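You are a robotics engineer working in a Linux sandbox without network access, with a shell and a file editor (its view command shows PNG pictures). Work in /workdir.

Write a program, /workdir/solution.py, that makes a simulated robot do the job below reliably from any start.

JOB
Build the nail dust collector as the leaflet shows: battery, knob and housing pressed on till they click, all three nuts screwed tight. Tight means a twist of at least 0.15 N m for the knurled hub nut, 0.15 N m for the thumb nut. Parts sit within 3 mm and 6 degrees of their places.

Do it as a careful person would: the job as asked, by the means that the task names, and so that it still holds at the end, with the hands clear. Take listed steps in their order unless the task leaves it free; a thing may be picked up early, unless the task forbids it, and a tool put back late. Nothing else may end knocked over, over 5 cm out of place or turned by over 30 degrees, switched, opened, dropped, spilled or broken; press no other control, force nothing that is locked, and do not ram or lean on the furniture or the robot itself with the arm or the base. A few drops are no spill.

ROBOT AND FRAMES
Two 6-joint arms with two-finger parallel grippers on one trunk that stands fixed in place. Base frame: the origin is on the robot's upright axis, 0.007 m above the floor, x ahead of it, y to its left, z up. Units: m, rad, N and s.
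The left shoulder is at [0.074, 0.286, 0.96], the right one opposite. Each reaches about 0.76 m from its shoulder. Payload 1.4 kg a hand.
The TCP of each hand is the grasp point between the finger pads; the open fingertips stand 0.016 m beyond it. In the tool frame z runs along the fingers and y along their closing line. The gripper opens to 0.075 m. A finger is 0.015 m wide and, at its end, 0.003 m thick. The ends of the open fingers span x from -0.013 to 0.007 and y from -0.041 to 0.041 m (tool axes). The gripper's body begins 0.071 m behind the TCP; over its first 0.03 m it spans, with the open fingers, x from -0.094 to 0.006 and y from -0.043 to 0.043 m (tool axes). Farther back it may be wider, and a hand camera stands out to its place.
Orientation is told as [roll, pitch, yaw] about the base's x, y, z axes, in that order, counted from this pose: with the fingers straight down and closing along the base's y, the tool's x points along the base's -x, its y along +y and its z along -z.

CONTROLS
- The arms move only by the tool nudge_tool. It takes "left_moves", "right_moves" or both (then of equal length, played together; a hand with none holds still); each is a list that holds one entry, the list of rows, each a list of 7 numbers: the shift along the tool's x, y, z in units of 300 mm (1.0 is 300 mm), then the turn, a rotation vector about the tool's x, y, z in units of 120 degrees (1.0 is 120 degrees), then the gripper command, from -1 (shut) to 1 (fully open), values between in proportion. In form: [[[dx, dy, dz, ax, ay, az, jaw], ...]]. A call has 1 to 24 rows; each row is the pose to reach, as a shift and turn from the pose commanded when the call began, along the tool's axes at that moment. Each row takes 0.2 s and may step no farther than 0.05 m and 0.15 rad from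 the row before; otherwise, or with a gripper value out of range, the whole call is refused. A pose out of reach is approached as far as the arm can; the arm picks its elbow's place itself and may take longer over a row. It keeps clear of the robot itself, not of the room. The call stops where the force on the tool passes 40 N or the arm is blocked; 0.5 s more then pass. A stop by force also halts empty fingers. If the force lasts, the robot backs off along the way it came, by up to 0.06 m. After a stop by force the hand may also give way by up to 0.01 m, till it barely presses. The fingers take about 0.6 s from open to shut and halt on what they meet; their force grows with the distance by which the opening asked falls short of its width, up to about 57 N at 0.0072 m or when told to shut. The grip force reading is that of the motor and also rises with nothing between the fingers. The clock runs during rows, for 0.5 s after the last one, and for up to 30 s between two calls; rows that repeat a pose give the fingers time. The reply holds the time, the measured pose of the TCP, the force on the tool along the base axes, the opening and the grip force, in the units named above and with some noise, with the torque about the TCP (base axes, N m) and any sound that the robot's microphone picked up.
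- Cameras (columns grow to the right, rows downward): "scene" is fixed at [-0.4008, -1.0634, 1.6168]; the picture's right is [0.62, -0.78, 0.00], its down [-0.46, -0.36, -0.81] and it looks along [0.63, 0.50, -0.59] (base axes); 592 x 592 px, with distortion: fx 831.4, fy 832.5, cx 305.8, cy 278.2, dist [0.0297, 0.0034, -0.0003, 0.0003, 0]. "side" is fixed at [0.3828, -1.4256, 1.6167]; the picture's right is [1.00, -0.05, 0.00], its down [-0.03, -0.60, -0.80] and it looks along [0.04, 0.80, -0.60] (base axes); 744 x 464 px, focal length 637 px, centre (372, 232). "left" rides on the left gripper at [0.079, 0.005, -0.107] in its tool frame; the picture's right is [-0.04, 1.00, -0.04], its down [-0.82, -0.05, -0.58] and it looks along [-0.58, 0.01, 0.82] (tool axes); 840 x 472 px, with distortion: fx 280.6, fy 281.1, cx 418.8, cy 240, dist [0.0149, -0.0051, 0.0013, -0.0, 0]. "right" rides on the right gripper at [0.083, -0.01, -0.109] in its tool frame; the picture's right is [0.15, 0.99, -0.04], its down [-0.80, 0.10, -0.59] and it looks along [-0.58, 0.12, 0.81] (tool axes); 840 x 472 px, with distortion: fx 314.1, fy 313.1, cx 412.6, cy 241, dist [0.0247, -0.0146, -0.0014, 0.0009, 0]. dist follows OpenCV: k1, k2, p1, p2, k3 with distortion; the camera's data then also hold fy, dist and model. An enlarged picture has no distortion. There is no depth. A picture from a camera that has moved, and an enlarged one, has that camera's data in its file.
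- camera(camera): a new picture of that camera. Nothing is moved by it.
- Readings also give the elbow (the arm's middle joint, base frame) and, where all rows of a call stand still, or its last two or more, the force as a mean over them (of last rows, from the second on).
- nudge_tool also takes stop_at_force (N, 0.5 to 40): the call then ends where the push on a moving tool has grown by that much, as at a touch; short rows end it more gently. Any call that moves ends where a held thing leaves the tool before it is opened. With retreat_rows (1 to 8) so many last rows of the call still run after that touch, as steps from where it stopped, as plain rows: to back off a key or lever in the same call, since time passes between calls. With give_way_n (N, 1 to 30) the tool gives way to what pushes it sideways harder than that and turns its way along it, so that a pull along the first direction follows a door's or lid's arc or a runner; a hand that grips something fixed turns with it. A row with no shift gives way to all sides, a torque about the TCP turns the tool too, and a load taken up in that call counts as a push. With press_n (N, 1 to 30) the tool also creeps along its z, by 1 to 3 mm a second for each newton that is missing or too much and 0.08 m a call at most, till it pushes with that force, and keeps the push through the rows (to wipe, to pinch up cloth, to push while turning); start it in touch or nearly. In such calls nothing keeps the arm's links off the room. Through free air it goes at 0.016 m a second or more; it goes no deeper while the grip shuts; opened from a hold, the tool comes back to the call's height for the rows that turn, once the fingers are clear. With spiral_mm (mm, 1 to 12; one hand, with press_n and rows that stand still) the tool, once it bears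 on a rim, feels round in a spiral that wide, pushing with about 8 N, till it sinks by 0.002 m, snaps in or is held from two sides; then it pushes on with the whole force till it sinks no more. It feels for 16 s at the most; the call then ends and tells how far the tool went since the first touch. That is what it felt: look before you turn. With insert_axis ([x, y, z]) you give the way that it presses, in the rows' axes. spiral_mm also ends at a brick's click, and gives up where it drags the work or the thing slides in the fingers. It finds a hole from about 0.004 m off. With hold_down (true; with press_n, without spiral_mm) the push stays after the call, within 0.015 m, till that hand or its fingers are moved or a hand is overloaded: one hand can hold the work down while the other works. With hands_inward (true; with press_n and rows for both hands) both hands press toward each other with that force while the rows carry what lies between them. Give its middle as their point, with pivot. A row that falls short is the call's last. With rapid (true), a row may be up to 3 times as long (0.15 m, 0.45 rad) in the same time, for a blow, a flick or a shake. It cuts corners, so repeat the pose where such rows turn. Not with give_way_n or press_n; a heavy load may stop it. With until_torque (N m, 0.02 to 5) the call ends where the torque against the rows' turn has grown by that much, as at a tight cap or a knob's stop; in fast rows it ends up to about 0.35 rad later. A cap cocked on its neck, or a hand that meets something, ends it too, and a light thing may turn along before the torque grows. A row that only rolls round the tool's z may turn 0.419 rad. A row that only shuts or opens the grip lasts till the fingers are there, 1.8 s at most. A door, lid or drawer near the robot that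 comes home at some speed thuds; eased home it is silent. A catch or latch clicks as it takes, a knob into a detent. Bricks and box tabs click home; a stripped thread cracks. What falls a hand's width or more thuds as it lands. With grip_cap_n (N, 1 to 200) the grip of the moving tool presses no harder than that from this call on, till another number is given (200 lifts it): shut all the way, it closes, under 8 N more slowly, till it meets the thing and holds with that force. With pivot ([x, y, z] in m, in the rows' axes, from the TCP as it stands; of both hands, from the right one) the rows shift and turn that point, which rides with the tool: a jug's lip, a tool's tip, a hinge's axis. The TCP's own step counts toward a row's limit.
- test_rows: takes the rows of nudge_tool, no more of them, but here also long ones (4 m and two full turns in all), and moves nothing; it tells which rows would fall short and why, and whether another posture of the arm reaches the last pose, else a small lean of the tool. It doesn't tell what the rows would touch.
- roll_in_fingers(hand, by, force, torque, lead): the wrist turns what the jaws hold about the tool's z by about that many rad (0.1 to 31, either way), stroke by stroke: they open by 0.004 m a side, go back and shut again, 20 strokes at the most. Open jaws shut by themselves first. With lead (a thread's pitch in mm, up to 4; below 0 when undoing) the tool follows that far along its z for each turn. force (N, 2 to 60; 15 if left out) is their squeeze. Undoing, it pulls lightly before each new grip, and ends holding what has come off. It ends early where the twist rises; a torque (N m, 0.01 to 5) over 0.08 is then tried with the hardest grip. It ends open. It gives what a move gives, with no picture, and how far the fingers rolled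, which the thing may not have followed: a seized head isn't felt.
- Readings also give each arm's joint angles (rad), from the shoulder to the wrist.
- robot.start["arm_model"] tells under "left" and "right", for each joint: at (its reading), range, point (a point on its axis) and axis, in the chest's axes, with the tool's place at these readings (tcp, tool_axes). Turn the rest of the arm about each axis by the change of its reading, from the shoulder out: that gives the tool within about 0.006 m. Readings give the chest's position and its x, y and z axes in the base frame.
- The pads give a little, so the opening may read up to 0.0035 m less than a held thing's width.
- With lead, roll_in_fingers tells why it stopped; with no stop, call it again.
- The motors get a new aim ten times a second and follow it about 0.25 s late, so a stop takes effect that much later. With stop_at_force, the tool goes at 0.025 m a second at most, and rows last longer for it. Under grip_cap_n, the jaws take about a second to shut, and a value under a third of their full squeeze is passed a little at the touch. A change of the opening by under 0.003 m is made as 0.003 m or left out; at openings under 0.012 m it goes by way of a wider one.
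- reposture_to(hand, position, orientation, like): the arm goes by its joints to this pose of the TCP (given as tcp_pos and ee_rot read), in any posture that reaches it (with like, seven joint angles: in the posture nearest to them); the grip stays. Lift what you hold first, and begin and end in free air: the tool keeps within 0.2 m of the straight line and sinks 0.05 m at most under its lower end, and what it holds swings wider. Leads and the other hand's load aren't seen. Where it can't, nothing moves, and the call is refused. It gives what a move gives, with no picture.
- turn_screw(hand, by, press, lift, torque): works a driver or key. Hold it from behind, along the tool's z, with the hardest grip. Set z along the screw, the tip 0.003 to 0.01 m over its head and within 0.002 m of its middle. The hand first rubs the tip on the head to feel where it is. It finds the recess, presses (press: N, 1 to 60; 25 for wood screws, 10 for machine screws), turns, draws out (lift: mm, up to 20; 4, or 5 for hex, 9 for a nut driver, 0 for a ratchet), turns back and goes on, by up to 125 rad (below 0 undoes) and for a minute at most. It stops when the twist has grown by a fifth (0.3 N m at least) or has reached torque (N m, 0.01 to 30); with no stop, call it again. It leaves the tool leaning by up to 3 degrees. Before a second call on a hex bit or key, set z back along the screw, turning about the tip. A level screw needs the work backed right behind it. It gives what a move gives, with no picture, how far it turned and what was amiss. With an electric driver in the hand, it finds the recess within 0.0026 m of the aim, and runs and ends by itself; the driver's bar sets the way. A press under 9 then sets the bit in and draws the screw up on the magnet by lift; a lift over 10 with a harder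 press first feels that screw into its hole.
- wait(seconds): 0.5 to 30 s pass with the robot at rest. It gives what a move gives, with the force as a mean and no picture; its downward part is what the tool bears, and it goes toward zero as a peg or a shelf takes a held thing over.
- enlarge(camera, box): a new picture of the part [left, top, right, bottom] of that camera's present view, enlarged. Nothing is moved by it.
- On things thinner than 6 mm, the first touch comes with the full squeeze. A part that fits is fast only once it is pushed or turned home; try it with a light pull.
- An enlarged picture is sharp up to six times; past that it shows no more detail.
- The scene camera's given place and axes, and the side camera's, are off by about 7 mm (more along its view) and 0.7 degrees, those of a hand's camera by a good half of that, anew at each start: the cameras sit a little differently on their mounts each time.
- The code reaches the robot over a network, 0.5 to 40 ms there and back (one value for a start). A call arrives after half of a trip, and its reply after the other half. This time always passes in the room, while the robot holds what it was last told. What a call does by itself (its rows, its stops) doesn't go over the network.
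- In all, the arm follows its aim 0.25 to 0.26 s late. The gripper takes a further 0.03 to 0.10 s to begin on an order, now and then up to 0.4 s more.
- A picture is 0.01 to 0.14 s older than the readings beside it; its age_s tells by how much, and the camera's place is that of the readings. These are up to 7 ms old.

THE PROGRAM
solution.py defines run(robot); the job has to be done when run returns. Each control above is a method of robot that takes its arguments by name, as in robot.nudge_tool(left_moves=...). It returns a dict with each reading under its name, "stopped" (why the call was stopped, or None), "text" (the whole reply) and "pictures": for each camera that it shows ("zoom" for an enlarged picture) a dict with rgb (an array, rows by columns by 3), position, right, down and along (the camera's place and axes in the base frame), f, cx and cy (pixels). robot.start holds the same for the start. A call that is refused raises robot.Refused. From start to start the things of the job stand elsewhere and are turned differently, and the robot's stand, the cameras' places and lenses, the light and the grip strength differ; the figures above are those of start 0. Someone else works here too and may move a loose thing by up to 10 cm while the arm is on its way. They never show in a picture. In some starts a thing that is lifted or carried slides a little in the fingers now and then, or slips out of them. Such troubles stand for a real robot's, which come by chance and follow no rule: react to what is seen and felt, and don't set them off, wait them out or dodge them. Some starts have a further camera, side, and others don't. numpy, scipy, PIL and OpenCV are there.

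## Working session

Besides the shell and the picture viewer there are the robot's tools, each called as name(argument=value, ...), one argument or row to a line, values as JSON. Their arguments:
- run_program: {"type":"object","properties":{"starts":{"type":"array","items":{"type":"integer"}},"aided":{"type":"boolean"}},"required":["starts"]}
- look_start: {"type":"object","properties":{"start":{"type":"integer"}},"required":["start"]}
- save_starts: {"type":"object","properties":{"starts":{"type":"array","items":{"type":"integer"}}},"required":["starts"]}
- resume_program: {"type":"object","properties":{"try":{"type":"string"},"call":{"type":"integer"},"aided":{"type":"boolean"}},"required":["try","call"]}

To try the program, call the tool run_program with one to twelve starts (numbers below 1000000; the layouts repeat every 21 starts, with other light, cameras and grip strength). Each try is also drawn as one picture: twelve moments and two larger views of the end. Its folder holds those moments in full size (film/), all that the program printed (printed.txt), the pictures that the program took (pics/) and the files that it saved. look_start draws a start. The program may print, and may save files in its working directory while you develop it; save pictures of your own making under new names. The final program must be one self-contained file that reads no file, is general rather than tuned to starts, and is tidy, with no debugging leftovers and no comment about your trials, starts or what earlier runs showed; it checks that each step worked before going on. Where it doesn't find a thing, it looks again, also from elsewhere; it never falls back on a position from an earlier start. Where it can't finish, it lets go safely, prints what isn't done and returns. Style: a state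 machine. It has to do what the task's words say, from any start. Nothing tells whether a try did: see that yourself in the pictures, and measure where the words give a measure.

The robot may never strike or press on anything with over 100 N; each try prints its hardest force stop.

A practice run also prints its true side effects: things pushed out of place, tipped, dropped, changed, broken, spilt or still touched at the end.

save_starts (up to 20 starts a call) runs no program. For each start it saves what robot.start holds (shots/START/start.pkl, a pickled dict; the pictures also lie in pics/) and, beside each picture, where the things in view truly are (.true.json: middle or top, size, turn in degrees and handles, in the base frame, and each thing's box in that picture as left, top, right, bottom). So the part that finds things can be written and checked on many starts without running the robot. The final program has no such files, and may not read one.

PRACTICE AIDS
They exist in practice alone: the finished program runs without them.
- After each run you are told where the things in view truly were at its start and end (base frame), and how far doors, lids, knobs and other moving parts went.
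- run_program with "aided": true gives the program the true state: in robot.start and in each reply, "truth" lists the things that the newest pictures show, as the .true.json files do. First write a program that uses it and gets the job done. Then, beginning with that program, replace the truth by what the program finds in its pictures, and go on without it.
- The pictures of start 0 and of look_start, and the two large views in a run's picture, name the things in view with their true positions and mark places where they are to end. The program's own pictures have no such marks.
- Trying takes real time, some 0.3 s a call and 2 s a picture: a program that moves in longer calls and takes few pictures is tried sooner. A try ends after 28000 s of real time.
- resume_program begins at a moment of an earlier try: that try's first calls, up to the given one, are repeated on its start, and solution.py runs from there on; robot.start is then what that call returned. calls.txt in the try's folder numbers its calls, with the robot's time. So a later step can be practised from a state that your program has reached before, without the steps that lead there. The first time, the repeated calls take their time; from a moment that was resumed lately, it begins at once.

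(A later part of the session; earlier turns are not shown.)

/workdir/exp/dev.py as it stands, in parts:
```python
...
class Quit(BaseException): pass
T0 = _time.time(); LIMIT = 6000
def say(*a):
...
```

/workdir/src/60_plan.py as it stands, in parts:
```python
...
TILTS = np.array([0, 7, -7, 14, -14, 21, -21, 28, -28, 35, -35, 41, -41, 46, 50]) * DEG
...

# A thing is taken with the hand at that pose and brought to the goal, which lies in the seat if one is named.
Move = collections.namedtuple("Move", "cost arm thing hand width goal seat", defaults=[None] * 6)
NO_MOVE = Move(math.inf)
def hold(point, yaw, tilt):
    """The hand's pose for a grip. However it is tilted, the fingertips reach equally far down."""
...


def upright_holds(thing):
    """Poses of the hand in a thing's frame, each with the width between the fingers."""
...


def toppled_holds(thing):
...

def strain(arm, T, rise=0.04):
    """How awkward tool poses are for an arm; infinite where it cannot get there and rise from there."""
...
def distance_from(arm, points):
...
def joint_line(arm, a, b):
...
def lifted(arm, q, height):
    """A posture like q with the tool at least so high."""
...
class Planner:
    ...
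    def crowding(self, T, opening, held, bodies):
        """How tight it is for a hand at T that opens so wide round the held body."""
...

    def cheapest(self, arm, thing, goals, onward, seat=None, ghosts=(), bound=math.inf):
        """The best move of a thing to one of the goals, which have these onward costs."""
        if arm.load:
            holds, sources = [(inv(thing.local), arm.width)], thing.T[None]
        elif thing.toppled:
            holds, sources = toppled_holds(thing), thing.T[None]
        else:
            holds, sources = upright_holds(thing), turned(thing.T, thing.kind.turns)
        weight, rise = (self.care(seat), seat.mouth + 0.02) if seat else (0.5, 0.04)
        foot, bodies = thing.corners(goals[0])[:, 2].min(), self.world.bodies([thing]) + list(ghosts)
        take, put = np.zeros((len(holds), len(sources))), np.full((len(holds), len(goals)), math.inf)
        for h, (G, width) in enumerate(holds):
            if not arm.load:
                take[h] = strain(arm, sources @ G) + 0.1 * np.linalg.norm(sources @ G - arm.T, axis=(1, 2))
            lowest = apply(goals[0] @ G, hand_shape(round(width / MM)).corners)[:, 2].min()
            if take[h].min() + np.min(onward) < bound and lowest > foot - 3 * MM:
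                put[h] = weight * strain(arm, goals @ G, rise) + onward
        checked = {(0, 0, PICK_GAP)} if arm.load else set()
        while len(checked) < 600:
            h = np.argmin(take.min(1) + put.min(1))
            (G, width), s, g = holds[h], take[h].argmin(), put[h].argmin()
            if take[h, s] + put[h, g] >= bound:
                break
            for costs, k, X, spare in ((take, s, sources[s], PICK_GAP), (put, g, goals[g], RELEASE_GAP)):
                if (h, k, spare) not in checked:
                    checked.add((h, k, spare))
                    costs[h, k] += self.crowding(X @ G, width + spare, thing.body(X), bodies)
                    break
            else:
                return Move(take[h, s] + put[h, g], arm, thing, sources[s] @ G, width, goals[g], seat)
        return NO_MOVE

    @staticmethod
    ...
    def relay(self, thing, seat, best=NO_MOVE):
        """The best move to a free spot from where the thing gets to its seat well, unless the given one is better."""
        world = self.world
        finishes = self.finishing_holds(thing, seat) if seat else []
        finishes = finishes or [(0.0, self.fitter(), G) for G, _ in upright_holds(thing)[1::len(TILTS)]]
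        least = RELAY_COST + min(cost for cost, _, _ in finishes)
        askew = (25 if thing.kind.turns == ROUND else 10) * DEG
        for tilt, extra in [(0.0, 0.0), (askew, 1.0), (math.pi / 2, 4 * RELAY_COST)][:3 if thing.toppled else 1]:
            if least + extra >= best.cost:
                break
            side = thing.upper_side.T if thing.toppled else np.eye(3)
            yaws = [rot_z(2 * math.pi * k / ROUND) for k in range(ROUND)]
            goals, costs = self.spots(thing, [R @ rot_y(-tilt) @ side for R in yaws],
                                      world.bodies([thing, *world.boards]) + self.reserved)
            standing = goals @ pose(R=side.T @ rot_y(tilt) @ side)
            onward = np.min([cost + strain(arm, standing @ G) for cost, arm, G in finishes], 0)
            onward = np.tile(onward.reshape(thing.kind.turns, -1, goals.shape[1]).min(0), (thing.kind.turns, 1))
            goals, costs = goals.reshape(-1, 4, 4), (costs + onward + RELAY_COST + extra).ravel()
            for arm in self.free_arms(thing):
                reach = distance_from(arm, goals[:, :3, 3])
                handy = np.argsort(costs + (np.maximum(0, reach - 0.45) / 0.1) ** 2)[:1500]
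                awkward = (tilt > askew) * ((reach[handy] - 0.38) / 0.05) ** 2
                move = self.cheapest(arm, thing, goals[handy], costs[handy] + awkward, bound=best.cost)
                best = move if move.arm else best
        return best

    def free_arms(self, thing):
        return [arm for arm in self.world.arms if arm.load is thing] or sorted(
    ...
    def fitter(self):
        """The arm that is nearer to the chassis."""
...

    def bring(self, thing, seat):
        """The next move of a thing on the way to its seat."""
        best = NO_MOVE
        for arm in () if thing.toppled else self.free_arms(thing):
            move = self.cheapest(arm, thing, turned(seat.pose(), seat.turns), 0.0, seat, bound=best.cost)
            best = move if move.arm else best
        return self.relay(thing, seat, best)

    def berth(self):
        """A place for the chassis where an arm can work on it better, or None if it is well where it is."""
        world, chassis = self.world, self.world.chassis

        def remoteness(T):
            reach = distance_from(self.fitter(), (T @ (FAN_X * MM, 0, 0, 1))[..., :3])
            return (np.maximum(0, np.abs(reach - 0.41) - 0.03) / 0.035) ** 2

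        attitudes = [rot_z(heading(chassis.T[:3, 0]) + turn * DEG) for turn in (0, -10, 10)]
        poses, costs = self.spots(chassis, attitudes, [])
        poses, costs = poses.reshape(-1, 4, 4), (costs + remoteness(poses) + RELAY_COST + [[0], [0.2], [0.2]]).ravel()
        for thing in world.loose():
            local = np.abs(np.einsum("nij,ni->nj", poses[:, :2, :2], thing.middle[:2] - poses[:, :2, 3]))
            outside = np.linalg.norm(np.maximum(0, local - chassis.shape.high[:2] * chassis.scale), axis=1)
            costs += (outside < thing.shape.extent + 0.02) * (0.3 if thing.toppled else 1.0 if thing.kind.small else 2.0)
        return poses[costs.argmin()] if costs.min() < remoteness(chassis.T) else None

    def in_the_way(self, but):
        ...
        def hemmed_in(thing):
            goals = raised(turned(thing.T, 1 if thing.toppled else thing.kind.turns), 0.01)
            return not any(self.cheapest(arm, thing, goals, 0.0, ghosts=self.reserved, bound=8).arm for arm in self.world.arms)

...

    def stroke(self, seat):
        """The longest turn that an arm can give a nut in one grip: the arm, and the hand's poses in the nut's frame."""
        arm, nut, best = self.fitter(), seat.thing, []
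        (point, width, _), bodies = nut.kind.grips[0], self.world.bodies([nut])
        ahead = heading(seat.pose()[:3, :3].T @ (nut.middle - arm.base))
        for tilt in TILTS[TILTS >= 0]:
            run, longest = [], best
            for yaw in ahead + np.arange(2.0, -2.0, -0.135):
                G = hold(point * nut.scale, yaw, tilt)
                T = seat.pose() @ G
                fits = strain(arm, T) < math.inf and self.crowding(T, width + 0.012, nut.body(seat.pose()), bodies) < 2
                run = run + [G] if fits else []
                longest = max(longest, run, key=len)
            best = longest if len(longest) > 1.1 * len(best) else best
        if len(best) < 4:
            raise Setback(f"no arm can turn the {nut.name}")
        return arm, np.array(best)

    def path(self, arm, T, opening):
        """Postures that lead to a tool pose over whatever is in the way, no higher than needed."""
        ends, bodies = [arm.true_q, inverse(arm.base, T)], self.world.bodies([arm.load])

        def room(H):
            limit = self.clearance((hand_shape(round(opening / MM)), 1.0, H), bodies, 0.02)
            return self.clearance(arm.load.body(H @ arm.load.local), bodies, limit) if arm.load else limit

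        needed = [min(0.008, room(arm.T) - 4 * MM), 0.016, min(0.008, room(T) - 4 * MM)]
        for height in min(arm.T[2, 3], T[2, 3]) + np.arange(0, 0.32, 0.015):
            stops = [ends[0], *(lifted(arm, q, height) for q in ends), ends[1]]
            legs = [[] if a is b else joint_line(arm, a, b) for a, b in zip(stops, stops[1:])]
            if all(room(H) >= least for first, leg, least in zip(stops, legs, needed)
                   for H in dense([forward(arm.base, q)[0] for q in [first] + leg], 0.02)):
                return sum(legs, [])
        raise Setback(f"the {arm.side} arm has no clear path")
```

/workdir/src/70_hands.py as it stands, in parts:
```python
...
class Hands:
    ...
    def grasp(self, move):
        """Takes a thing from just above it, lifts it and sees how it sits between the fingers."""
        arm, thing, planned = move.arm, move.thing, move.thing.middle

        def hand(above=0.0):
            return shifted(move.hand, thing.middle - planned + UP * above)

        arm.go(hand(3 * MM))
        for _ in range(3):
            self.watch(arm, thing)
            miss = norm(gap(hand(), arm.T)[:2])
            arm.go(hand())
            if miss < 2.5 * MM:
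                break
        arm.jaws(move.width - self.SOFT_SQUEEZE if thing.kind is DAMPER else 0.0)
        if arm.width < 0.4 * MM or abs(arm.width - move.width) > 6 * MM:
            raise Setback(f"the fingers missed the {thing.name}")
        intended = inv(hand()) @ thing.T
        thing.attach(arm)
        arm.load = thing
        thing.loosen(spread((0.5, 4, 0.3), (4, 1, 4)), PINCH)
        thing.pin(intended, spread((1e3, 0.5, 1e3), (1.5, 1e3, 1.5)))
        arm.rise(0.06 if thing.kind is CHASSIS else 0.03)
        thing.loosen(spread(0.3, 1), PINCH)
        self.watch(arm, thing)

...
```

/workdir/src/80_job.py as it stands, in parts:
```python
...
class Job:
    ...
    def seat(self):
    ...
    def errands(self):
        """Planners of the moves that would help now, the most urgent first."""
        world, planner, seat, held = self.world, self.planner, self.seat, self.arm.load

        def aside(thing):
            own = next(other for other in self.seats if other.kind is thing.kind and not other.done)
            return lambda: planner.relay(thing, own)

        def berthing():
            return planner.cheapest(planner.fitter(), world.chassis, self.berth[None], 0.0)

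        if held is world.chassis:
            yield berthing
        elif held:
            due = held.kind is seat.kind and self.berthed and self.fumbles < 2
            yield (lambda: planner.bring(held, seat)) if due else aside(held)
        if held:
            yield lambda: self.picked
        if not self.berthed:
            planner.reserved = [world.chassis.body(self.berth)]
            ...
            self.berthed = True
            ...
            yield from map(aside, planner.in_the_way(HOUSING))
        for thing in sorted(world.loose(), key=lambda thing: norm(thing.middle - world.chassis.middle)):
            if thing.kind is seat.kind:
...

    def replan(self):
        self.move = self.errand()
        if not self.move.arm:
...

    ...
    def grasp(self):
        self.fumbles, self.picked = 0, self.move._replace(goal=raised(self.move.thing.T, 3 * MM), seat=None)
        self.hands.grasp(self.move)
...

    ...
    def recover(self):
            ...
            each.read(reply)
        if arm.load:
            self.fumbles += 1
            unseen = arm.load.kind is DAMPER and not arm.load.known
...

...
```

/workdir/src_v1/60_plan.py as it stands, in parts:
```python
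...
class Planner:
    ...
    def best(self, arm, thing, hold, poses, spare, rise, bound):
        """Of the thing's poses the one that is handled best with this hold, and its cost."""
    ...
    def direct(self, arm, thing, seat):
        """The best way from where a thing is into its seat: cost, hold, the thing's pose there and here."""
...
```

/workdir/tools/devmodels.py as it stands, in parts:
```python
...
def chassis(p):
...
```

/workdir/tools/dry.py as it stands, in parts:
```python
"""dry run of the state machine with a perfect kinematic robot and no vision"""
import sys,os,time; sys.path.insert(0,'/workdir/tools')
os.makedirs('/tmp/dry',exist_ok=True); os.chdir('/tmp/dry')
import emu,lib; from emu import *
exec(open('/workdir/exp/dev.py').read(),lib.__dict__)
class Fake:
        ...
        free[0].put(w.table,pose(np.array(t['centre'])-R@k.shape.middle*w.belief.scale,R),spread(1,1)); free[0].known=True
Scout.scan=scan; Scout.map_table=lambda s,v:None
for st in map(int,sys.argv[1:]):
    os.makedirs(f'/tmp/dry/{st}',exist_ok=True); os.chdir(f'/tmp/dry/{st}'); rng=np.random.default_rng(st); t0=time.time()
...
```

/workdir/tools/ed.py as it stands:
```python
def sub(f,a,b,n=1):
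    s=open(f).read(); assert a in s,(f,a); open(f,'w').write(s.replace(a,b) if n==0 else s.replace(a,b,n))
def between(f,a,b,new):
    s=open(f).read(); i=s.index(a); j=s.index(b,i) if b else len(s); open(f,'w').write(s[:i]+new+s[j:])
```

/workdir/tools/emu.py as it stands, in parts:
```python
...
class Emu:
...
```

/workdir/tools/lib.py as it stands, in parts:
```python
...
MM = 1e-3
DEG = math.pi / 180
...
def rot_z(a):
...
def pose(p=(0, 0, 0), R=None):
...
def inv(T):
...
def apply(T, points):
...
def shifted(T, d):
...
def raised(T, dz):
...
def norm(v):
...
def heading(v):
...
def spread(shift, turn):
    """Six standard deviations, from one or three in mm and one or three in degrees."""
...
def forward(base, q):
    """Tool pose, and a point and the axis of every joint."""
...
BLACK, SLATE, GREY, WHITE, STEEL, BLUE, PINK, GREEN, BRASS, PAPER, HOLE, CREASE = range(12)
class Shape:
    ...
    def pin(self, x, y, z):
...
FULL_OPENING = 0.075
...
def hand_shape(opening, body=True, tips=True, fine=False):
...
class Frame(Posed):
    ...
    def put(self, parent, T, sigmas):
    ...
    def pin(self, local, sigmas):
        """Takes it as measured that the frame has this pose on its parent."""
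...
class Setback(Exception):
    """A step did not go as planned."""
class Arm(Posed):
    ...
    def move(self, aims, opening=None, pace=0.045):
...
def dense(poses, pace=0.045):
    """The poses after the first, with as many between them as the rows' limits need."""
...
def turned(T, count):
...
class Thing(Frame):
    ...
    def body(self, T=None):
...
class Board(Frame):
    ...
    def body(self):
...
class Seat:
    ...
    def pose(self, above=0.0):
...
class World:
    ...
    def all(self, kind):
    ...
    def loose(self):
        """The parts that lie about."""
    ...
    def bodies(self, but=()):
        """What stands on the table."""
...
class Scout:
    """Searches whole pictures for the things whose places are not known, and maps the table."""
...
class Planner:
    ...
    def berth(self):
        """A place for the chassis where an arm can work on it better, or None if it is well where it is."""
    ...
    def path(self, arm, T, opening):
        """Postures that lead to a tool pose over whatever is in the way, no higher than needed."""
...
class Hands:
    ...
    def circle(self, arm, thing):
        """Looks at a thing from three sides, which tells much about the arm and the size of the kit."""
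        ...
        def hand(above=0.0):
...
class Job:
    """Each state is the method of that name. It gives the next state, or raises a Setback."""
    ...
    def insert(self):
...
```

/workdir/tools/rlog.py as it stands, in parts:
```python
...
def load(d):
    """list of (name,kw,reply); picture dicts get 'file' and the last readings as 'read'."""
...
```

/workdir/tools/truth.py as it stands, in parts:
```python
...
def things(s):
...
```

```bash
cd /workdir; for s in 17 5 11 8 14 10; do echo == $s; grep "STATE carry\|STATE appr" /tmp/dry/$s/my.txt | sed 's/^\[[^]]*\] STATE//' | uniq | awk '{for(i=1;i<=NF;i++) if($i=="cost" && $(i+1)>3) print}' | head -$([ $s = 17 ] && echo 4 || echo 14) | grep "approach\|battery\|grille"; done; python - <<'EOF'
import sys; sys.path.insert(0,'tools')
from emu import *
for s in (0,3,20,8):
    e=Emu(105+s); print(s,[(t['name'][:9],t['centre'][:2],t['tilt']) for t in e.truth if 'damper' in t['name'] or 'housing' in t['name'] or 'chassis' in t['name']])
EOF
```

```text
== 17
 approach battery battery right cost 15.7 [ 424.6 -414.8] r 0.38 tilt 7 w 44
 carry battery battery right cost 15.6 [ 424.6 -399.8] r 0.38 tilt 7 w 44
 approach battery battery right cost 15.7 [ 424.6 -399.8] r 0.39 tilt 7 w 44
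 carry battery battery right cost 15.6 [ 424.6 -399.8] r 0.39 tilt 7 w 44
== 5
 approach battery battery right cost 16.0 [ 430. -384.] r 0.32 tilt 7 w 44
 carry battery battery right cost 15.8 [ 430. -384.] r 0.32 tilt 7 w 44
 approach battery battery right cost 8.5 [ 428.2 -386.8] r 0.38 tilt 28 w 44
 carry battery battery right cost 6.4 [ 428.2 -386.8] r 0.38 tilt 28 w 44
 approach damper damper left cost 4.4 seat r 0.48 tilt 35 w 13
 approach hub nut hub nut right cost 8.7 seat r 0.61 tilt 46 w 21
 carry filter grille right cost 6.3 [ 415. -390.] r 0.51 tilt 21 w 57
== 11
 approach battery battery right cost 12.8 [382.3 162.3] r 0.37 tilt 21 w 34
 carry battery battery right cost 11.4 [382.3 162.3] r 0.37 tilt 21 w 34
 approach battery battery right cost 3.7 seat r 0.56 tilt 28 w 34
 approach damper damper right cost 4.1 seat r 0.59 tilt 35 w 14
 approach damper damper left cost 4.4 seat r 0.33 tilt 35 w 14
 approach damper damper right cost 5.9 seat r 0.63 tilt 41 w 14
 approach impeller impeller left cost 5.7 seat r 0.55 tilt 41 w 32
 approach housing housing left cost 3.1 seat r 0.49 tilt 28 w 8
 approach grille grille right cost 13.9 [430. 135.] r 0.68 tilt 50 w 12
 carry grille grille right cost 10.6 [430. 135.] r 0.68 tilt 50 w 12
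 approach grille grille right cost 4.6 seat r 0.57 tilt 28 w 59
== 8
 approach battery battery right cost 7.9 [ 310.  -438.9] r 0.25 tilt 35 w 47
 carry battery battery right cost 6.6 [ 310.  -438.9] r 0.25 tilt 35 w 47
 approach damper damper right cost 6.6 seat r 0.61 tilt 41 w 14
 approach damper damper right cost 6.5 seat r 0.61 tilt 41 w 14
== 14
 approach battery battery right cost 9.7 [ 426.1 -360. ] r 0.36 tilt 28 w 35
 carry battery battery right cost 7.4 [ 426.1 -360. ] r 0.36 tilt 28 w 35
 approach damper damper right cost 17.2 [ 431.4 -339.6] r 0.55 tilt 21 w 11
 approach damper damper right cost 11.2 [ 430. -345.] r 0.37 tilt 50 w 14
 approach damper damper right cost 11.1 seat r 0.69 tilt 50 w 14
 approach impeller impeller right cost 7.8 seat r 0.66 tilt 46 w 32
 approach housing housing left cost 8.8 seat r 0.64 tilt 46 w 8
 approach grille grille right cost 10.1 [ 445. -510.] r 0.60 tilt 35 w 12
 carry grille grille right cost 8.7 [ 445. -510.] r 0.60 tilt 35 w 12
== 10
 approach knob knob right cost 13.9 [400.  45.] r 0.67 tilt 50 w 21
 approach battery battery right cost 12.9 [400.   86.4] r 0.37 tilt 21 w 32
 carry battery battery right cost 10.7 [400.   86.4] r 0.37 tilt 21 w 32
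 approach battery battery right cost 3.1 seat r 0.51 tilt 21 w 32
 approach damper damper left cost 4.9 [370. 105.] r 0.34 tilt 28 w 13
 approach impeller impeller right cost 3.8 seat r 0.60 tilt 28 w 30
 approach housing housing left cost 3.3 seat r 0.45 tilt 28 w 8
 approach grille grille right cost 10.1 seat r 0.65 tilt 41 w 57
 carry grille grille right cost 7.4 seat r 0.65 tilt 41 w 57
 carry filter grille right cost 6.8 [430. 120.] r 0.55 tilt 41 w 57
 approach thumb nut thumb nut right cost 5.0 seat r 0.46 tilt 35 w 22
0 [('collector', [0.565, -0.288], 0), ('fan dampe', [0.756, -0.055], 0), ('fan dampe', [0.556, 0.006], 0), ('fan dampe', [0.554, 0.148], 0), ('fan dampe', [0.421, -0.034], 0), ('fan housi', [0.661, 0.008], 0)]
3 [('collector', [0.487, -0.101], 0), ('fan dampe', [0.406, 0.32], 0), ('fan dampe', [0.646, 0.112], 90), ('fan dampe', [0.426, 0.407], 0), ('fan dampe', [0.365, 0.334], 0), ('fan housi', [0.579, 0.219], 0)]
20 [('collector', [0.535, -0.209], 0), ('fan dampe', [0.538, 0.107], 0), ('fan dampe', [0.469, 0.153], 0), ('fan dampe', [0.58, 0.251], 0), ('fan dampe', [0.431, -0.101], 0), ('fan housi', [0.718, 0.104], 0)]
8 [('collector', [0.458, -0.297], 0), ('fan dampe', [0.322, 0.093], 0), ('fan dampe', [0.61, -0.04], 0), ('fan dampe', [0.353, 0.03], 0), ('fan dampe', [0.392, 0.068], 0), ('fan housi', [0.558, 0.064], 0)]
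```

```bash
cd /workdir; cat > tools/top.py <<'EOF'
from lib import *
def top(w,extra=(),label='',k=700):
    im=np.full((int(.72*k),int(1.3*k),3),255,np.uint8)
    px=lambda P:np.column_stack([(.48-P[:,1])*k,(.85-P[:,0])*k]).astype(np.int32)
    for t in w.boards+[t for t in w.things if t.known]+list(extra):
        sh,sc,T=t if isinstance(t,tuple) else t.body()
        for _,_,m,c in sh.solids: cv2.polylines(im,[cv2.convexHull(px(apply(T,c*MM*sc)))],True,(0,0,255) if isinstance(t,tuple) else {BLUE:(255,0,0),PINK:(200,0,255),GREEN:(0,160,0),BRASS:(0,160,220)}.get(m,(60,60,60)),1,cv2.LINE_AA)
    for a in w.arms:
        for r in (.45,.6): cv2.circle(im,tuple(px(a.base[None])[0].tolist()),int(r*k),(220,220,220))
    cv2.putText(im,label,(5,25),0,.8,(0,0,0),2); return im
EOF
python - <<'EOF'
import sys; sys.path.insert(0,'/workdir/tools')
from ed import *
sub('tools/dry.py',"for st in map(int","""from top import top
_rec=Job.recover
def rec(s):
    if sum(s.setbacks.values())==1: cv2.imwrite(f'/tmp/dry/fail{st}.png',top(s.world,[(hand_shape(30),1,s.move.hand)],str(st)))
    return _rec(s)
Job.recover=rec
_sv=Job.survey
def sv(s):
    r=_sv(s); b=s.planner.berth(); cv2.imwrite(f'/tmp/dry/start{st}.png',top(s.world,[] if b is None else [s.world.chassis.body(b)],str(st))); return r
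Job.survey=sv
for st in map(int""")
EOF
export OMP_NUM_THREADS=1; python tools/dry.py 0 3 20 8 11 10 >/dev/null; rm -f /tmp/m.png; python tools/mont.py /tmp/m.png 2 0 /tmp/dry/fail{0,3,20,8}.png /tmp/dry/start1{1,0}.png
```

```text
[ WARN:0@0.006] global loadsave.cpp:275 findDecoder imread_('/tmp/dry/fail0.png'): can't open/read file: check file path/integrity
[ WARN:0@0.006] global loadsave.cpp:275 findDecoder imread_('/tmp/dry/fail3.png'): can't open/read file: check file path/integrity
[ WARN:0@0.006] global loadsave.cpp:275 findDecoder imread_('/tmp/dry/fail20.png'): can't open/read file: check file path/integrity
Traceback (most recent call last):
  File "/workdir/tools/mont.py", line 14, in <module>
    mont(sys.argv[4:],int(sys.argv[2]),sys.argv[1],int(sys.argv[3]) or None)
    ~~~~^^^^^^^^^^^^^^^^^^^^^^^^^^^^^^^^^^^^^^^^^^^^^^^^^^^^^^^^^^^^^^^^^^^^
  File "/workdir/tools/mont.py", line 5, in mont
    W=max(i.shape[1] for i in ims)
  File "/workdir/tools/mont.py", line 5, in <genexpr>
    W=max(i.shape[1] for i in ims)
          ^^^^^^^
AttributeError: 'NoneType' object has no attribute 'shape'
```

View /tmp/m.png

```text
The path /tmp/m.png does not exist. Please provide a valid path.
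```

```bash
cd /workdir; sed -i 's/\[(hand_shape(30),1,s.move.hand)\]/[(hand_shape(30),1,s.move.hand)] if s.move.arm else []/' tools/dry.py; export OMP_NUM_THREADS=1; python tools/dry.py 0 3 20 >/dev/null; rm -f /tmp/m.png; python tools/mont.py /tmp/m.png 2 0 /tmp/dry/fail{0,3,20,8}.png /tmp/dry/start1{1,0}.png
```

```text
(no output)
```

View /tmp/m.png

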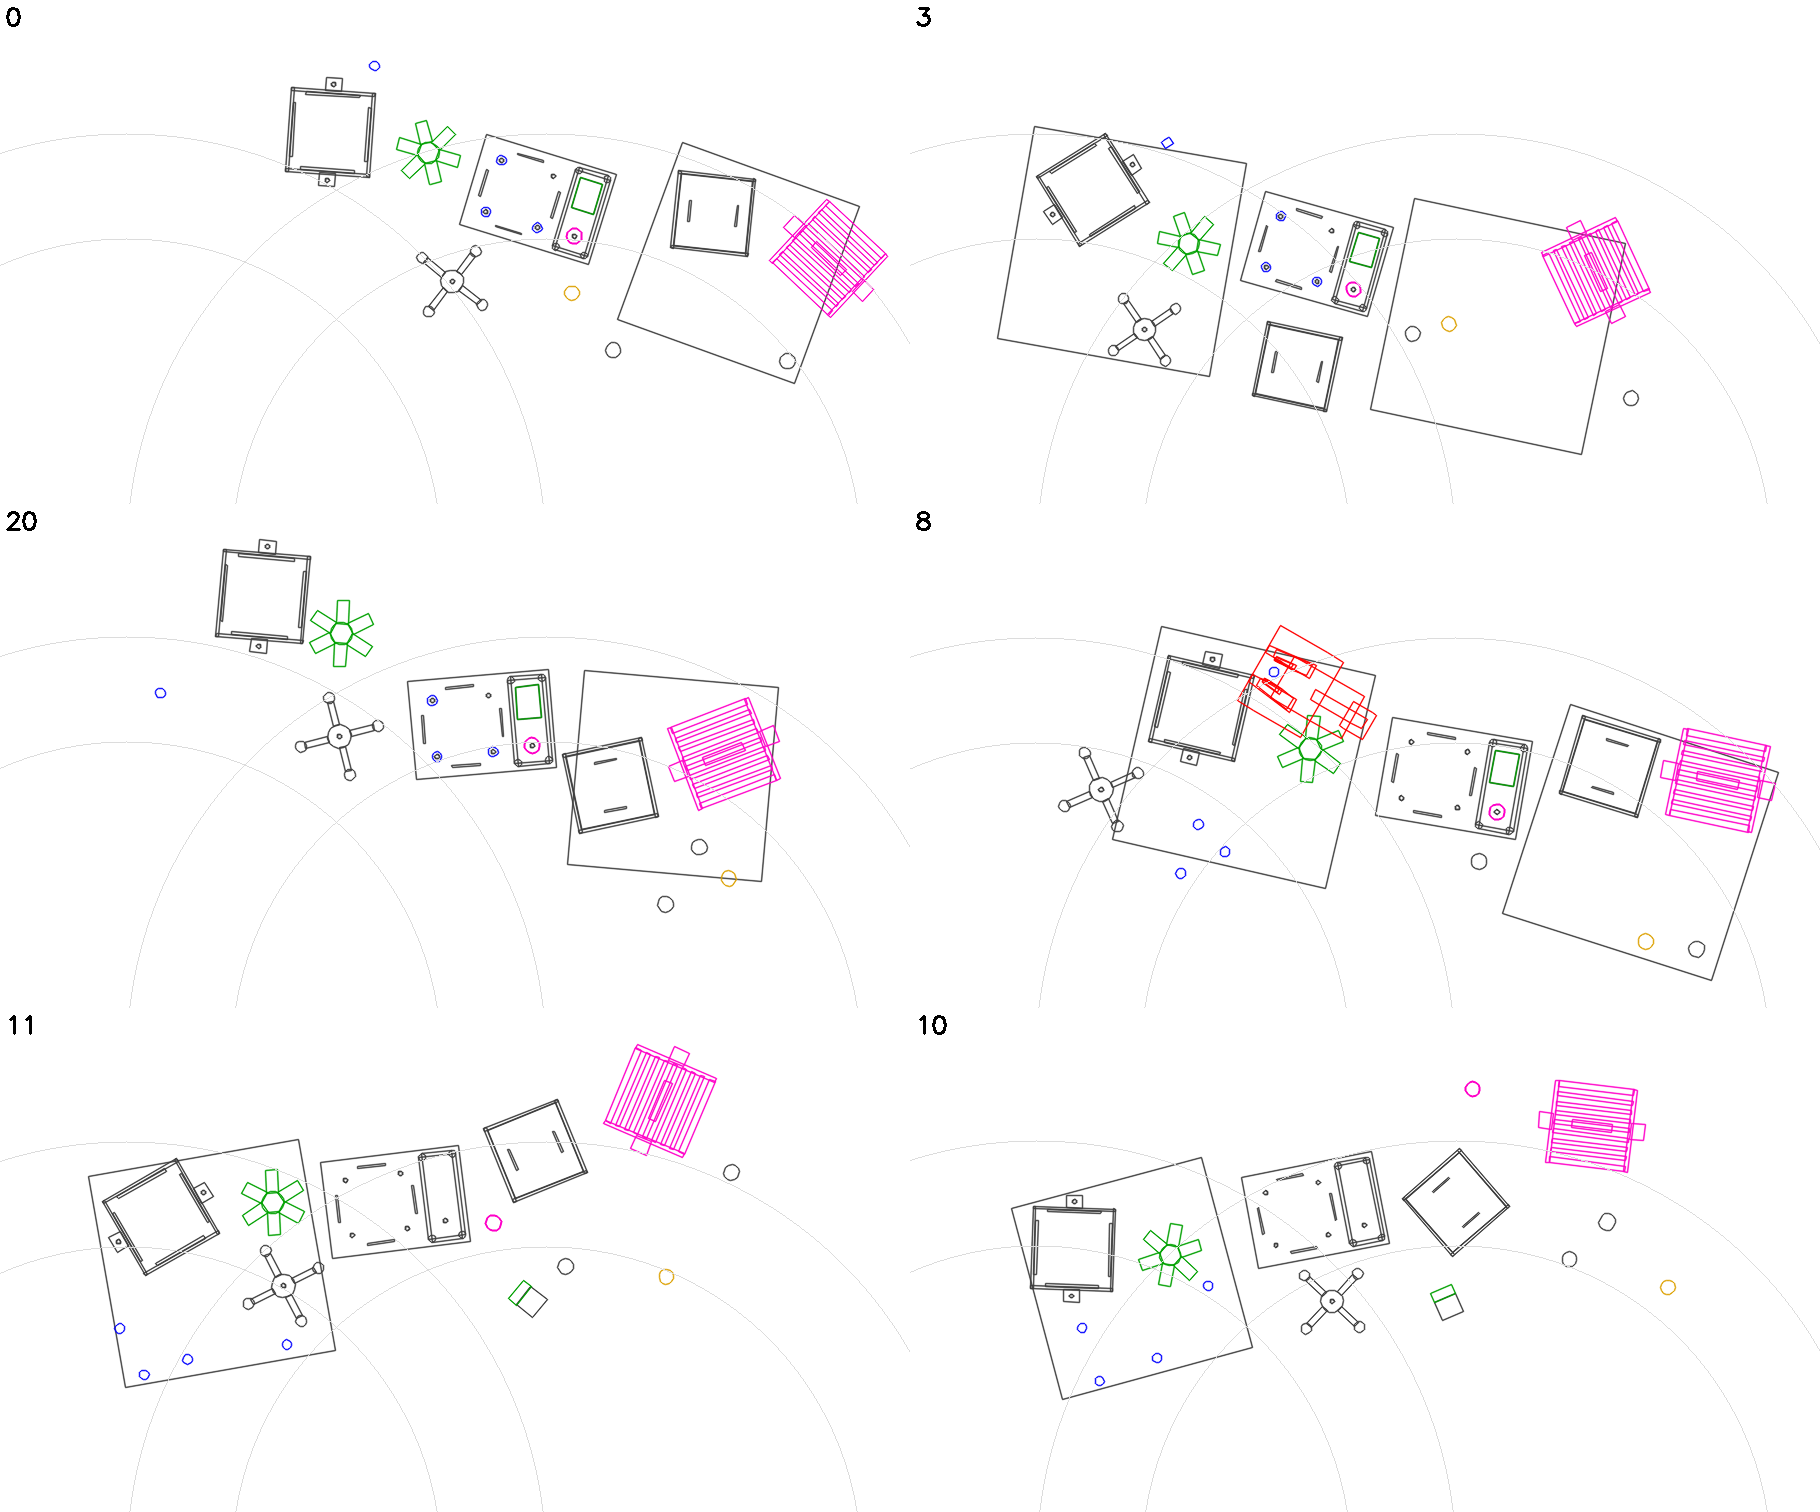

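```bash
cd /workdir; cat > /tmp/e.py <<'EOF'
import sys; sys.path.insert(0,'/workdir/tools')
from ed import *
sub('tools/dry.py',"Scout.scan=scan;","""    if len(w.boards)<2:
        import pickle; W=pickle.load(open(f'/tmp/world{105+st%21}.pkl','rb'))[0]; d=w.chassis.middle-W.all(W.things[4].kind)[0].middle
        for b in W.boards:
            if all(norm((b.T-x.T)[:2,3])>.1 for x in w.boards):
                B=Board(w.belief,2*b.half); B.put(w.table,pose([*(b.T[:3,3]+d)[:2],w.table.T[2,3]],rot_z(heading(b.T[:3,0]))),spread(1,1)); w.boards.append(B)
Scout.scan=scan;""")
f='src/80_job.py'
between(f,"        for thing in sorted(world.loose(), key","    def replan","""        wanted = sorted((thing for thing in world.loose() if thing.kind is seat.kind),
                        key=lambda thing: distance_from(planner.fitter(), thing.middle))
        for thing in wanted:
            yield functools.partial(planner.bring, thing, seat)
        for thing in wanted:
            yield from map(aside, planner.hindering(thing, seat))

""")
f='src/60_plan.py'
sub(f,"    def stroke(self",'''    def hindering(self, thing, seat):
        """The neighbours without any one of which a thing could be taken. Reserves the room for the hand."""
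        for other in self.world.loose():
            if other is not thing and norm(other.middle - thing.middle) < 0.2:
                other.known = False
                move, other.known = self.bring(thing, seat), True
                if move.arm:
                    self.reserved.append((hand_shape(round(FULL_OPENING / MM)), 1.0, move.hand))
                    yield other

    def stroke(self''')
between(f,"        needed = [min(0.008",None,'''        needed = [min(0.008, room(arm.T) - 4 * MM), 0.016, min(0.008, room(T) - 4 * MM)]
        heights = min(arm.T[2, 3], T[2, 3]) + np.arange(0, 0.32, 0.015)
        for share, height in itertools.product((1.0, 0.3), heights):
            stops = [ends[0], *(lifted(arm, q, height) for q in ends), ends[1]]
            legs = [[] if a is b else joint_line(arm, a, b) for a, b in zip(stops, stops[1:])]
            if all(room(H) >= min(least, least * share) for first, leg, least in zip(stops, legs, needed)
                   for H in dense([forward(arm.base, q)[0] for q in [first] + leg], 0.02)):
                return sum(legs, [])
        raise Setback(f"the {arm.side} arm has no clear path")
''')
EOF
python /tmp/e.py; ./dr
```

```text
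      9 CHOOSE: no damper is in sight and in reach
      1 Not done: damper put in place; motor put in place; impeller put in place; hub nut screwed tight; housing put in place; grille used crosswise to press the housing home; filter put in place; gri
      1 0 moves 7 sim 211 cpu 5 r 0.505->0.505 hits 1 (108, -1.0) battR dampL
      1 1 moves 22 sim 609 cpu 10 r 0.552->0.451 hits 2 (173, -1.1) motoR knobR chasR battR dampL grilR grilR
      1 2 moves 18 sim 515 cpu 8 r 0.447->0.447 hits 0  battR housL grilR
      9 CHOOSE: no damper is in sight and in reach
      1 Not done: damper put in place; motor put in place; impeller put in place; hub nut screwed tight; housing put in place; grille used crosswise to press the housing home; filter put in place; gri
      1 3 moves 6 sim 191 cpu 9 r 0.471->0.471 hits 0  battR
      1 4 moves 18 sim 519 cpu 8 r 0.426->0.426 hits 1 (121, -1.3) battR dampL grilR
      1 5 moves 18 sim 548 cpu 9 r 0.497->0.497 hits 0  battR battR grilR
      1 6 moves 17 sim 494 cpu 7 r 0.503->0.503 hits 0  battR grilR
      1 7 moves 20 sim 545 cpu 9 r 0.518->0.446 hits 8 (152, -1.3) battR nutR chasR dampL grilR
      1 8 moves 18 sim 523 cpu 10 r 0.398->0.398 hits 0  battR motoL grilR
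      1 9 moves 21 sim 623 cpu 8 r 0.526->0.447 hits 3 (125, -1.3) battR nutL chasR dampL dampL grilR
      9 CHOOSE: no knob is in sight and in reach
      1 Not done: knob pressed on till it clicks; battery pressed on till it clicks; damper put in place; damper put in place; damper put in place; damper put in place; motor put in place; impeller pu
      1 10 moves 2 sim 75 cpu 5 r 0.540->0.439 hits 0  motoR chasR
      1 11 moves 21 sim 596 cpu 9 r 0.556->0.556 hits 2 (126, -0.8) motoL battR dampL dampL grilR grilR
      1 12 moves 19 sim 548 cpu 8 r 0.448->0.448 hits 2 (110, -0.8) battR dampL dampL grilR
      1 13 moves 18 sim 511 cpu 7 r 0.450->0.450 hits 0  battR housL grilR
      1 Not done: battery pressed on till it clicks; damper put in place; damper put in place; damper put in place; damper put in place; motor put in place; impeller put in place; hub nut screwed tigh
      1 14 moves 24 sim 426 cpu 19 r 0.528->0.428 hits 0  motoR battR knobR chasR battR battR battR battR battR battR battR battR battR battR battR battR battR battR battR battR battR battR battR
      1 15 moves 17 sim 509 cpu 6 r 0.539->0.539 hits 0  battR grilR
      1 16 moves 18 sim 516 cpu 7 r 0.436->0.436 hits 1 (126, -0.8) battR dampL grilR
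      1 Not done: battery pressed on till it clicks; damper put in place; damper put in place; damper put in place; damper put in place; motor put in place; impeller put in place; hub nut screwed tigh
      1 17 moves 20 sim 345 cpu 40 r 0.488->0.488 hits 0  battR battR battR battR battR battR battR battR battR battR battR battR battR battR battR battR battR battR battR
      1 18 moves 19 sim 550 cpu 10 r 0.589->0.492 hits 1 (17, -0.1) knobL chasR battR grilR
      1 19 moves 19 sim 543 cpu 9 r 0.457->0.457 hits 1 (126, -1.2) battR dampL grilR grilR
      1 20 moves 19 sim 550 cpu 8 r 0.484->0.484 hits 1 (126, -0.7) battR dampL housL grilR
```

```bash
cd /workdir; cat > /tmp/e.py <<'EOF'
import sys; sys.path.insert(0,'/workdir/tools')
from ed import *
f='src/60_plan.py'
between(f,"# A thing is taken with","NO_MOVE",'''# The hand takes a thing that has the source pose and brings it to the goal, which lies in the seat if one is named.
Move = collections.namedtuple("Move", "cost arm thing hand width source goal seat", defaults=[None] * 7)
''')
between(f,"        if arm.load:\n            holds, sources","        weight, rise",'''        swivels = np.array([0, -15, 15, -30, 30] if thing.toppled and not arm.load else [0]) * DEG
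        if arm.load:
            holds, sources = [(inv(thing.local), arm.width)], thing.T[None]
        elif thing.toppled:
            holds = toppled_holds(thing)
            sources = np.array([pose(thing.middle, rot_z(a)) @ shifted(thing.T, -thing.middle) for a in swivels])
        else:
            holds, sources = upright_holds(thing), turned(thing.T, thing.kind.turns)
''')
sub(f,"+ 0.1 * np.linalg.norm(sources @ G - arm.T, axis=(1, 2))","+ 0.1 * np.linalg.norm(sources @ G - arm.T, axis=(1, 2)) + 25 * swivels ** 2")
sub(f,"sources[s] @ G, width, goals[g], seat)","sources[s] @ G, width, sources[s], goals[g], seat)")
between(f,"                reach = distance_from(arm, goals[:, :3, 3])","                best = move if move.arm else best\n        return best\n\n    def free",'''                reach = distance_from(arm, goals[:, :3, 3])
                averted = 1 + np.sum(goals[:, :2, 2] * (goals[:, :2, 3] - arm.base[:2]), 1) / reach
                total = costs + (tilt > askew) * (((reach - 0.4) / 0.08) ** 2 + 3 * averted)
                handy = np.argsort(total + (np.maximum(0, reach - 0.45) / 0.1) ** 2)[:3000]
                move = self.cheapest(arm, thing, goals[handy], total[handy], bound=best.cost)
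''')
f='src/70_hands.py'
sub(f,'''        intended = inv(hand()) @ thing.T
''','''        thing.local = inv(thing.parent.T) @ shifted(move.source, thing.middle - planned)
''')
sub(f,"thing.pin(intended,","thing.pin(inv(move.hand) @ move.source,")
sub('src/80_job.py',"raised(self.move.thing.T, 3 * MM)","raised(self.move.source, 3 * MM)")
EOF
python /tmp/e.py; ./dr | grep -v "Not done"; rm -f /tmp/m.png;  python tools/mont.py /tmp/m.png 2 0 /tmp/dry/fail10.png /tmp/dry/start{11,15,18}.png
```

```text
      9 CHOOSE: no damper is in sight and in reach
      1 0 moves 7 sim 211 cpu 5 r 0.505->0.505 hits 1 (108, -1.0) battR dampL
      1 1 moves 22 sim 607 cpu 12 r 0.552->0.451 hits 2 (173, -1.1) motoR knobR chasR battR dampL grilR grilR
      1 2 moves 18 sim 515 cpu 10 r 0.447->0.447 hits 0  battR housL grilR
      1 3 moves 20 sim 574 cpu 15 r 0.471->0.471 hits 9 (160, -3.5) battR housL dampL dampR grilR
      1 4 moves 18 sim 519 cpu 9 r 0.426->0.426 hits 1 (121, -1.3) battR dampL grilR
      1 5 moves 18 sim 555 cpu 11 r 0.497->0.497 hits 0  battR battR grilR
      1 6 moves 17 sim 495 cpu 9 r 0.503->0.503 hits 0  battR grilR
      1 7 moves 20 sim 545 cpu 10 r 0.518->0.446 hits 8 (152, -1.3) battR nutR chasR dampL grilR
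      1 8 moves 18 sim 528 cpu 12 r 0.398->0.398 hits 0  battR motoL grilR
      1 9 moves 21 sim 623 cpu 9 r 0.526->0.447 hits 3 (125, -1.3) battR nutL chasR dampL dampL grilR
      9 CHOOSE: no knob is in sight and in reach
      1 10 moves 2 sim 76 cpu 6 r 0.540->0.439 hits 0  motoR chasR
      1 11 moves 21 sim 595 cpu 11 r 0.556->0.556 hits 2 (126, -0.8) motoL battR dampL dampL grilR grilR
      1 12 moves 19 sim 547 cpu 9 r 0.448->0.448 hits 2 (110, -0.8) battR dampL dampL grilR
      1 13 moves 18 sim 516 cpu 9 r 0.450->0.450 hits 0  battR housL grilR
      9 CHOOSE: no damper is in sight and in reach
      1 14 moves 10 sim 267 cpu 10 r 0.528->0.428 hits 1 (155, -0.6) motoR battR knobR chasR dampL
      1 15 moves 17 sim 510 cpu 7 r 0.539->0.539 hits 0  battR grilR
      1 16 moves 18 sim 516 cpu 9 r 0.436->0.436 hits 1 (126, -0.8) battR dampL grilR
      1 17 moves 21 sim 604 cpu 15 r 0.488->0.488 hits 3 (109, -1.1) battR battR dampL dampL dampL grilR
      1 18 moves 19 sim 550 cpu 12 r 0.589->0.492 hits 1 (17, -0.1) knobL chasR battR grilR
      1 19 moves 19 sim 543 cpu 11 r 0.457->0.457 hits 1 (126, -1.2) battR dampL grilR grilR
      1 20 moves 19 sim 550 cpu 9 r 0.484->0.484 hits 1 (126, -0.7) battR dampL housL grilR
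```

View /tmp/m.png

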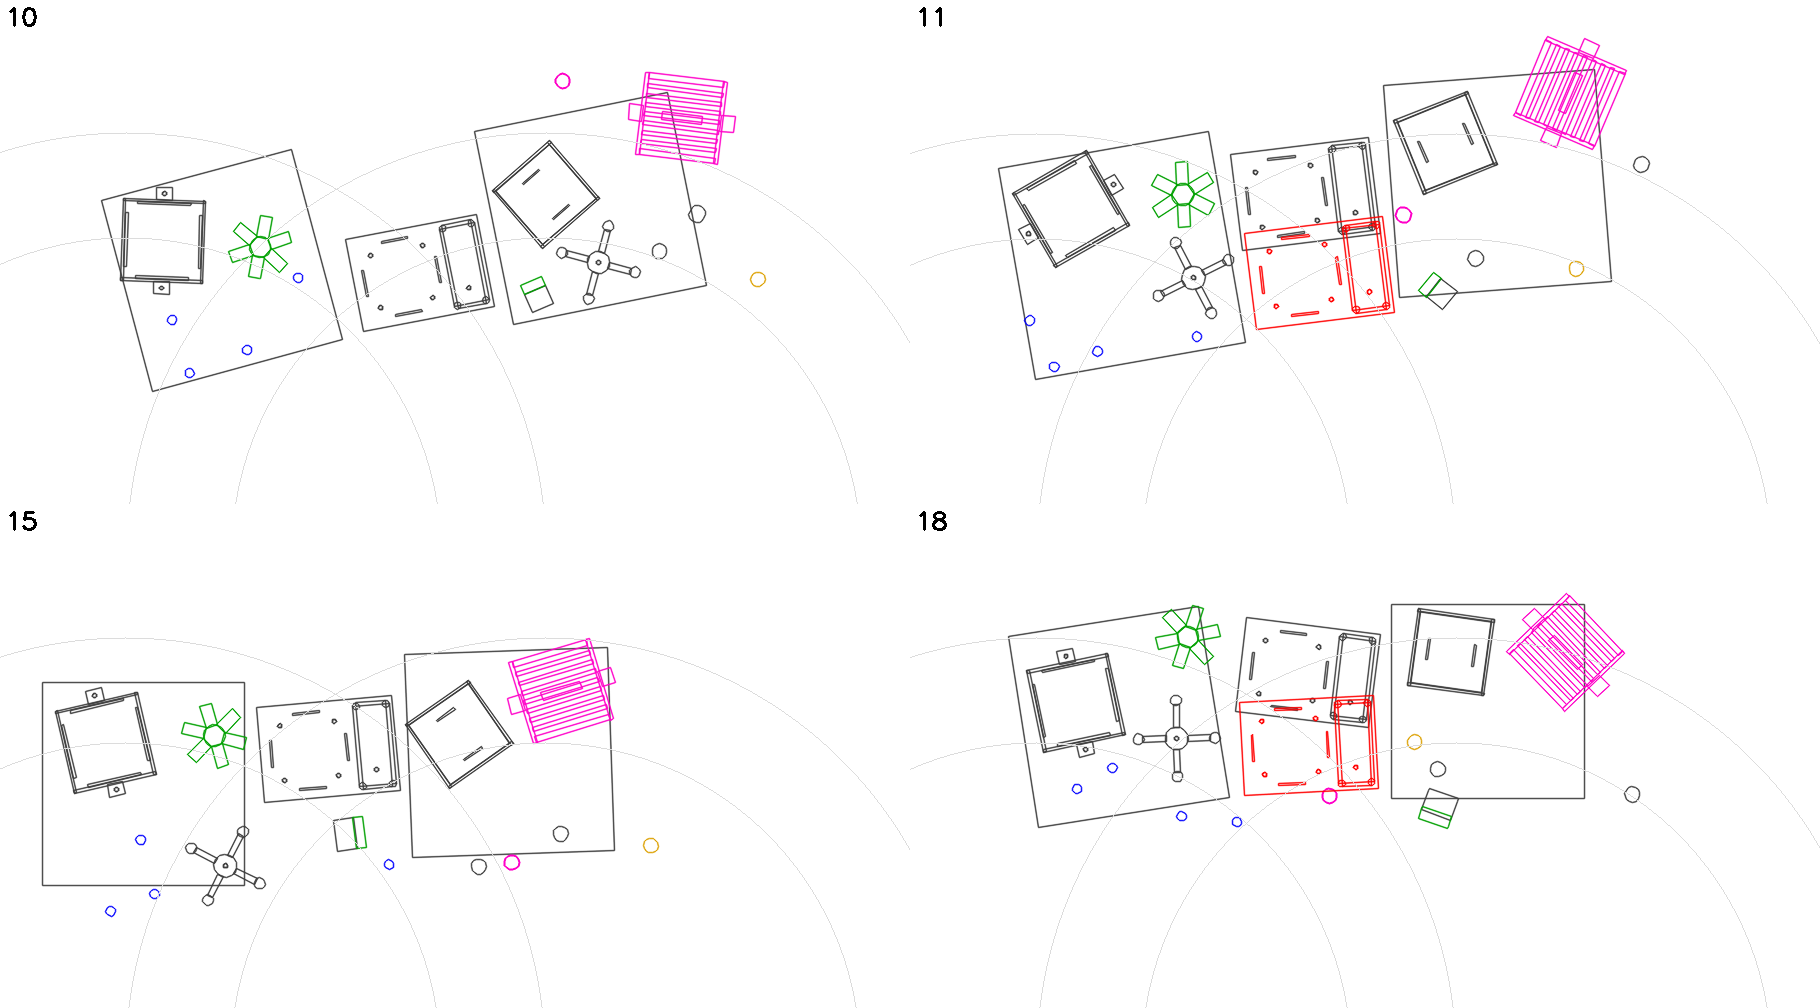

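```bash
cd /workdir; cat > /tmp/e.py <<'EOF'
import sys; sys.path.insert(0,'/workdir/tools')
from ed import *
f='src/60_plan.py'
sub(f,"(costs + remoteness(poses)","(0.4 * costs + remoteness(poses)")
between(f,"    def bring(","    def berth(",'''    def direct(self, thing, goals, seat=None):
        best = NO_MOVE
        for arm in self.free_arms(thing):
            best = self.cheapest(arm, thing, goals, 0.0, best, seat)
        return best

    def bring(self, thing, seat):
        """The next move of a thing on the way to its seat."""
        return self.relay(thing, seat, NO_MOVE if thing.toppled else self.direct(thing, turned(seat.pose(), seat.turns), seat))

''')
sub(f,'''    def cheapest(self, arm, thing, goals, onward, seat=None, ghosts=(), bound=math.inf):
        """The best move of a thing to one of the goals, which have these onward costs."""''','''    def cheapest(self, arm, thing, goals, onward, best, seat=None, ghosts=()):
        """The best move of a thing to one of the goals, which have these onward costs, if it beats the best so far."""''')
sub(f,"< bound and","< best.cost and"); sub(f,">= bound:",">= best.cost:"); sub(f,"        return NO_MOVE\n","        return best\n")
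sub(f,'''                move = self.cheapest(arm, thing, goals[handy], total[handy], bound=best.cost)
                best = move if move.arm else best
''','''                best = self.cheapest(arm, thing, goals[handy], total[handy], best)
''')
sub(f,"ghosts=self.reserved, bound=8)","Move(8.0), None, self.reserved)")
between(f,"        arm, nut, best = self.fitter()","    def path",'''        nut, best, turner = seat.thing, [], None
        (point, width, _), bodies = nut.kind.grips[0], self.world.bodies([nut])
        for arm, tilt in itertools.product(self.free_arms(nut), TILTS[TILTS >= 0]):
            run, longest = [], best
            for yaw in heading(seat.pose()[:3, :3].T @ (nut.middle - arm.base)) + np.arange(2.0, -2.0, -0.135):
                G = hold(point * nut.scale, yaw, tilt)
                T = seat.pose() @ G
                fits = strain(arm, T) < math.inf and self.crowding(T, width + 0.012, nut.body(seat.pose()), bodies) < 2
                run = run + [G] if fits else []
                longest = max(longest, run, key=len)
            if len(longest) > 1.1 * len(best):
                best, turner = longest, arm
        if len(best) < 4:
            raise Setback(f"no arm can turn the {nut.name}")
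        return turner, np.array(best)

''')
sub('src/80_job.py',"planner.cheapest(planner.fitter(), world.chassis, self.berth[None], 0.0)","planner.direct(world.chassis, self.berth[None])")
sub('exp/dev.py','LIMIT = 6000','LIMIT = 1200')
EOF
python /tmp/e.py; ./b; OMP_NUM_THREADS=1 python tools/dry.py 11 15; rm -rf runs/004* runs/008*; ./b exp/dev.py
```

```text
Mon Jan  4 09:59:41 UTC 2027
The dust collector is built.
11 moves 21 sim 595 cpu 12 r 0.556->0.556 hits 2 (126, -0.8) motoL battR dampL dampL grilR grilR
The dust collector is built.
15 moves 17 sim 510 cpu 8 r 0.539->0.539 hits 0  battR grilR
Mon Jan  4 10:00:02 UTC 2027
```

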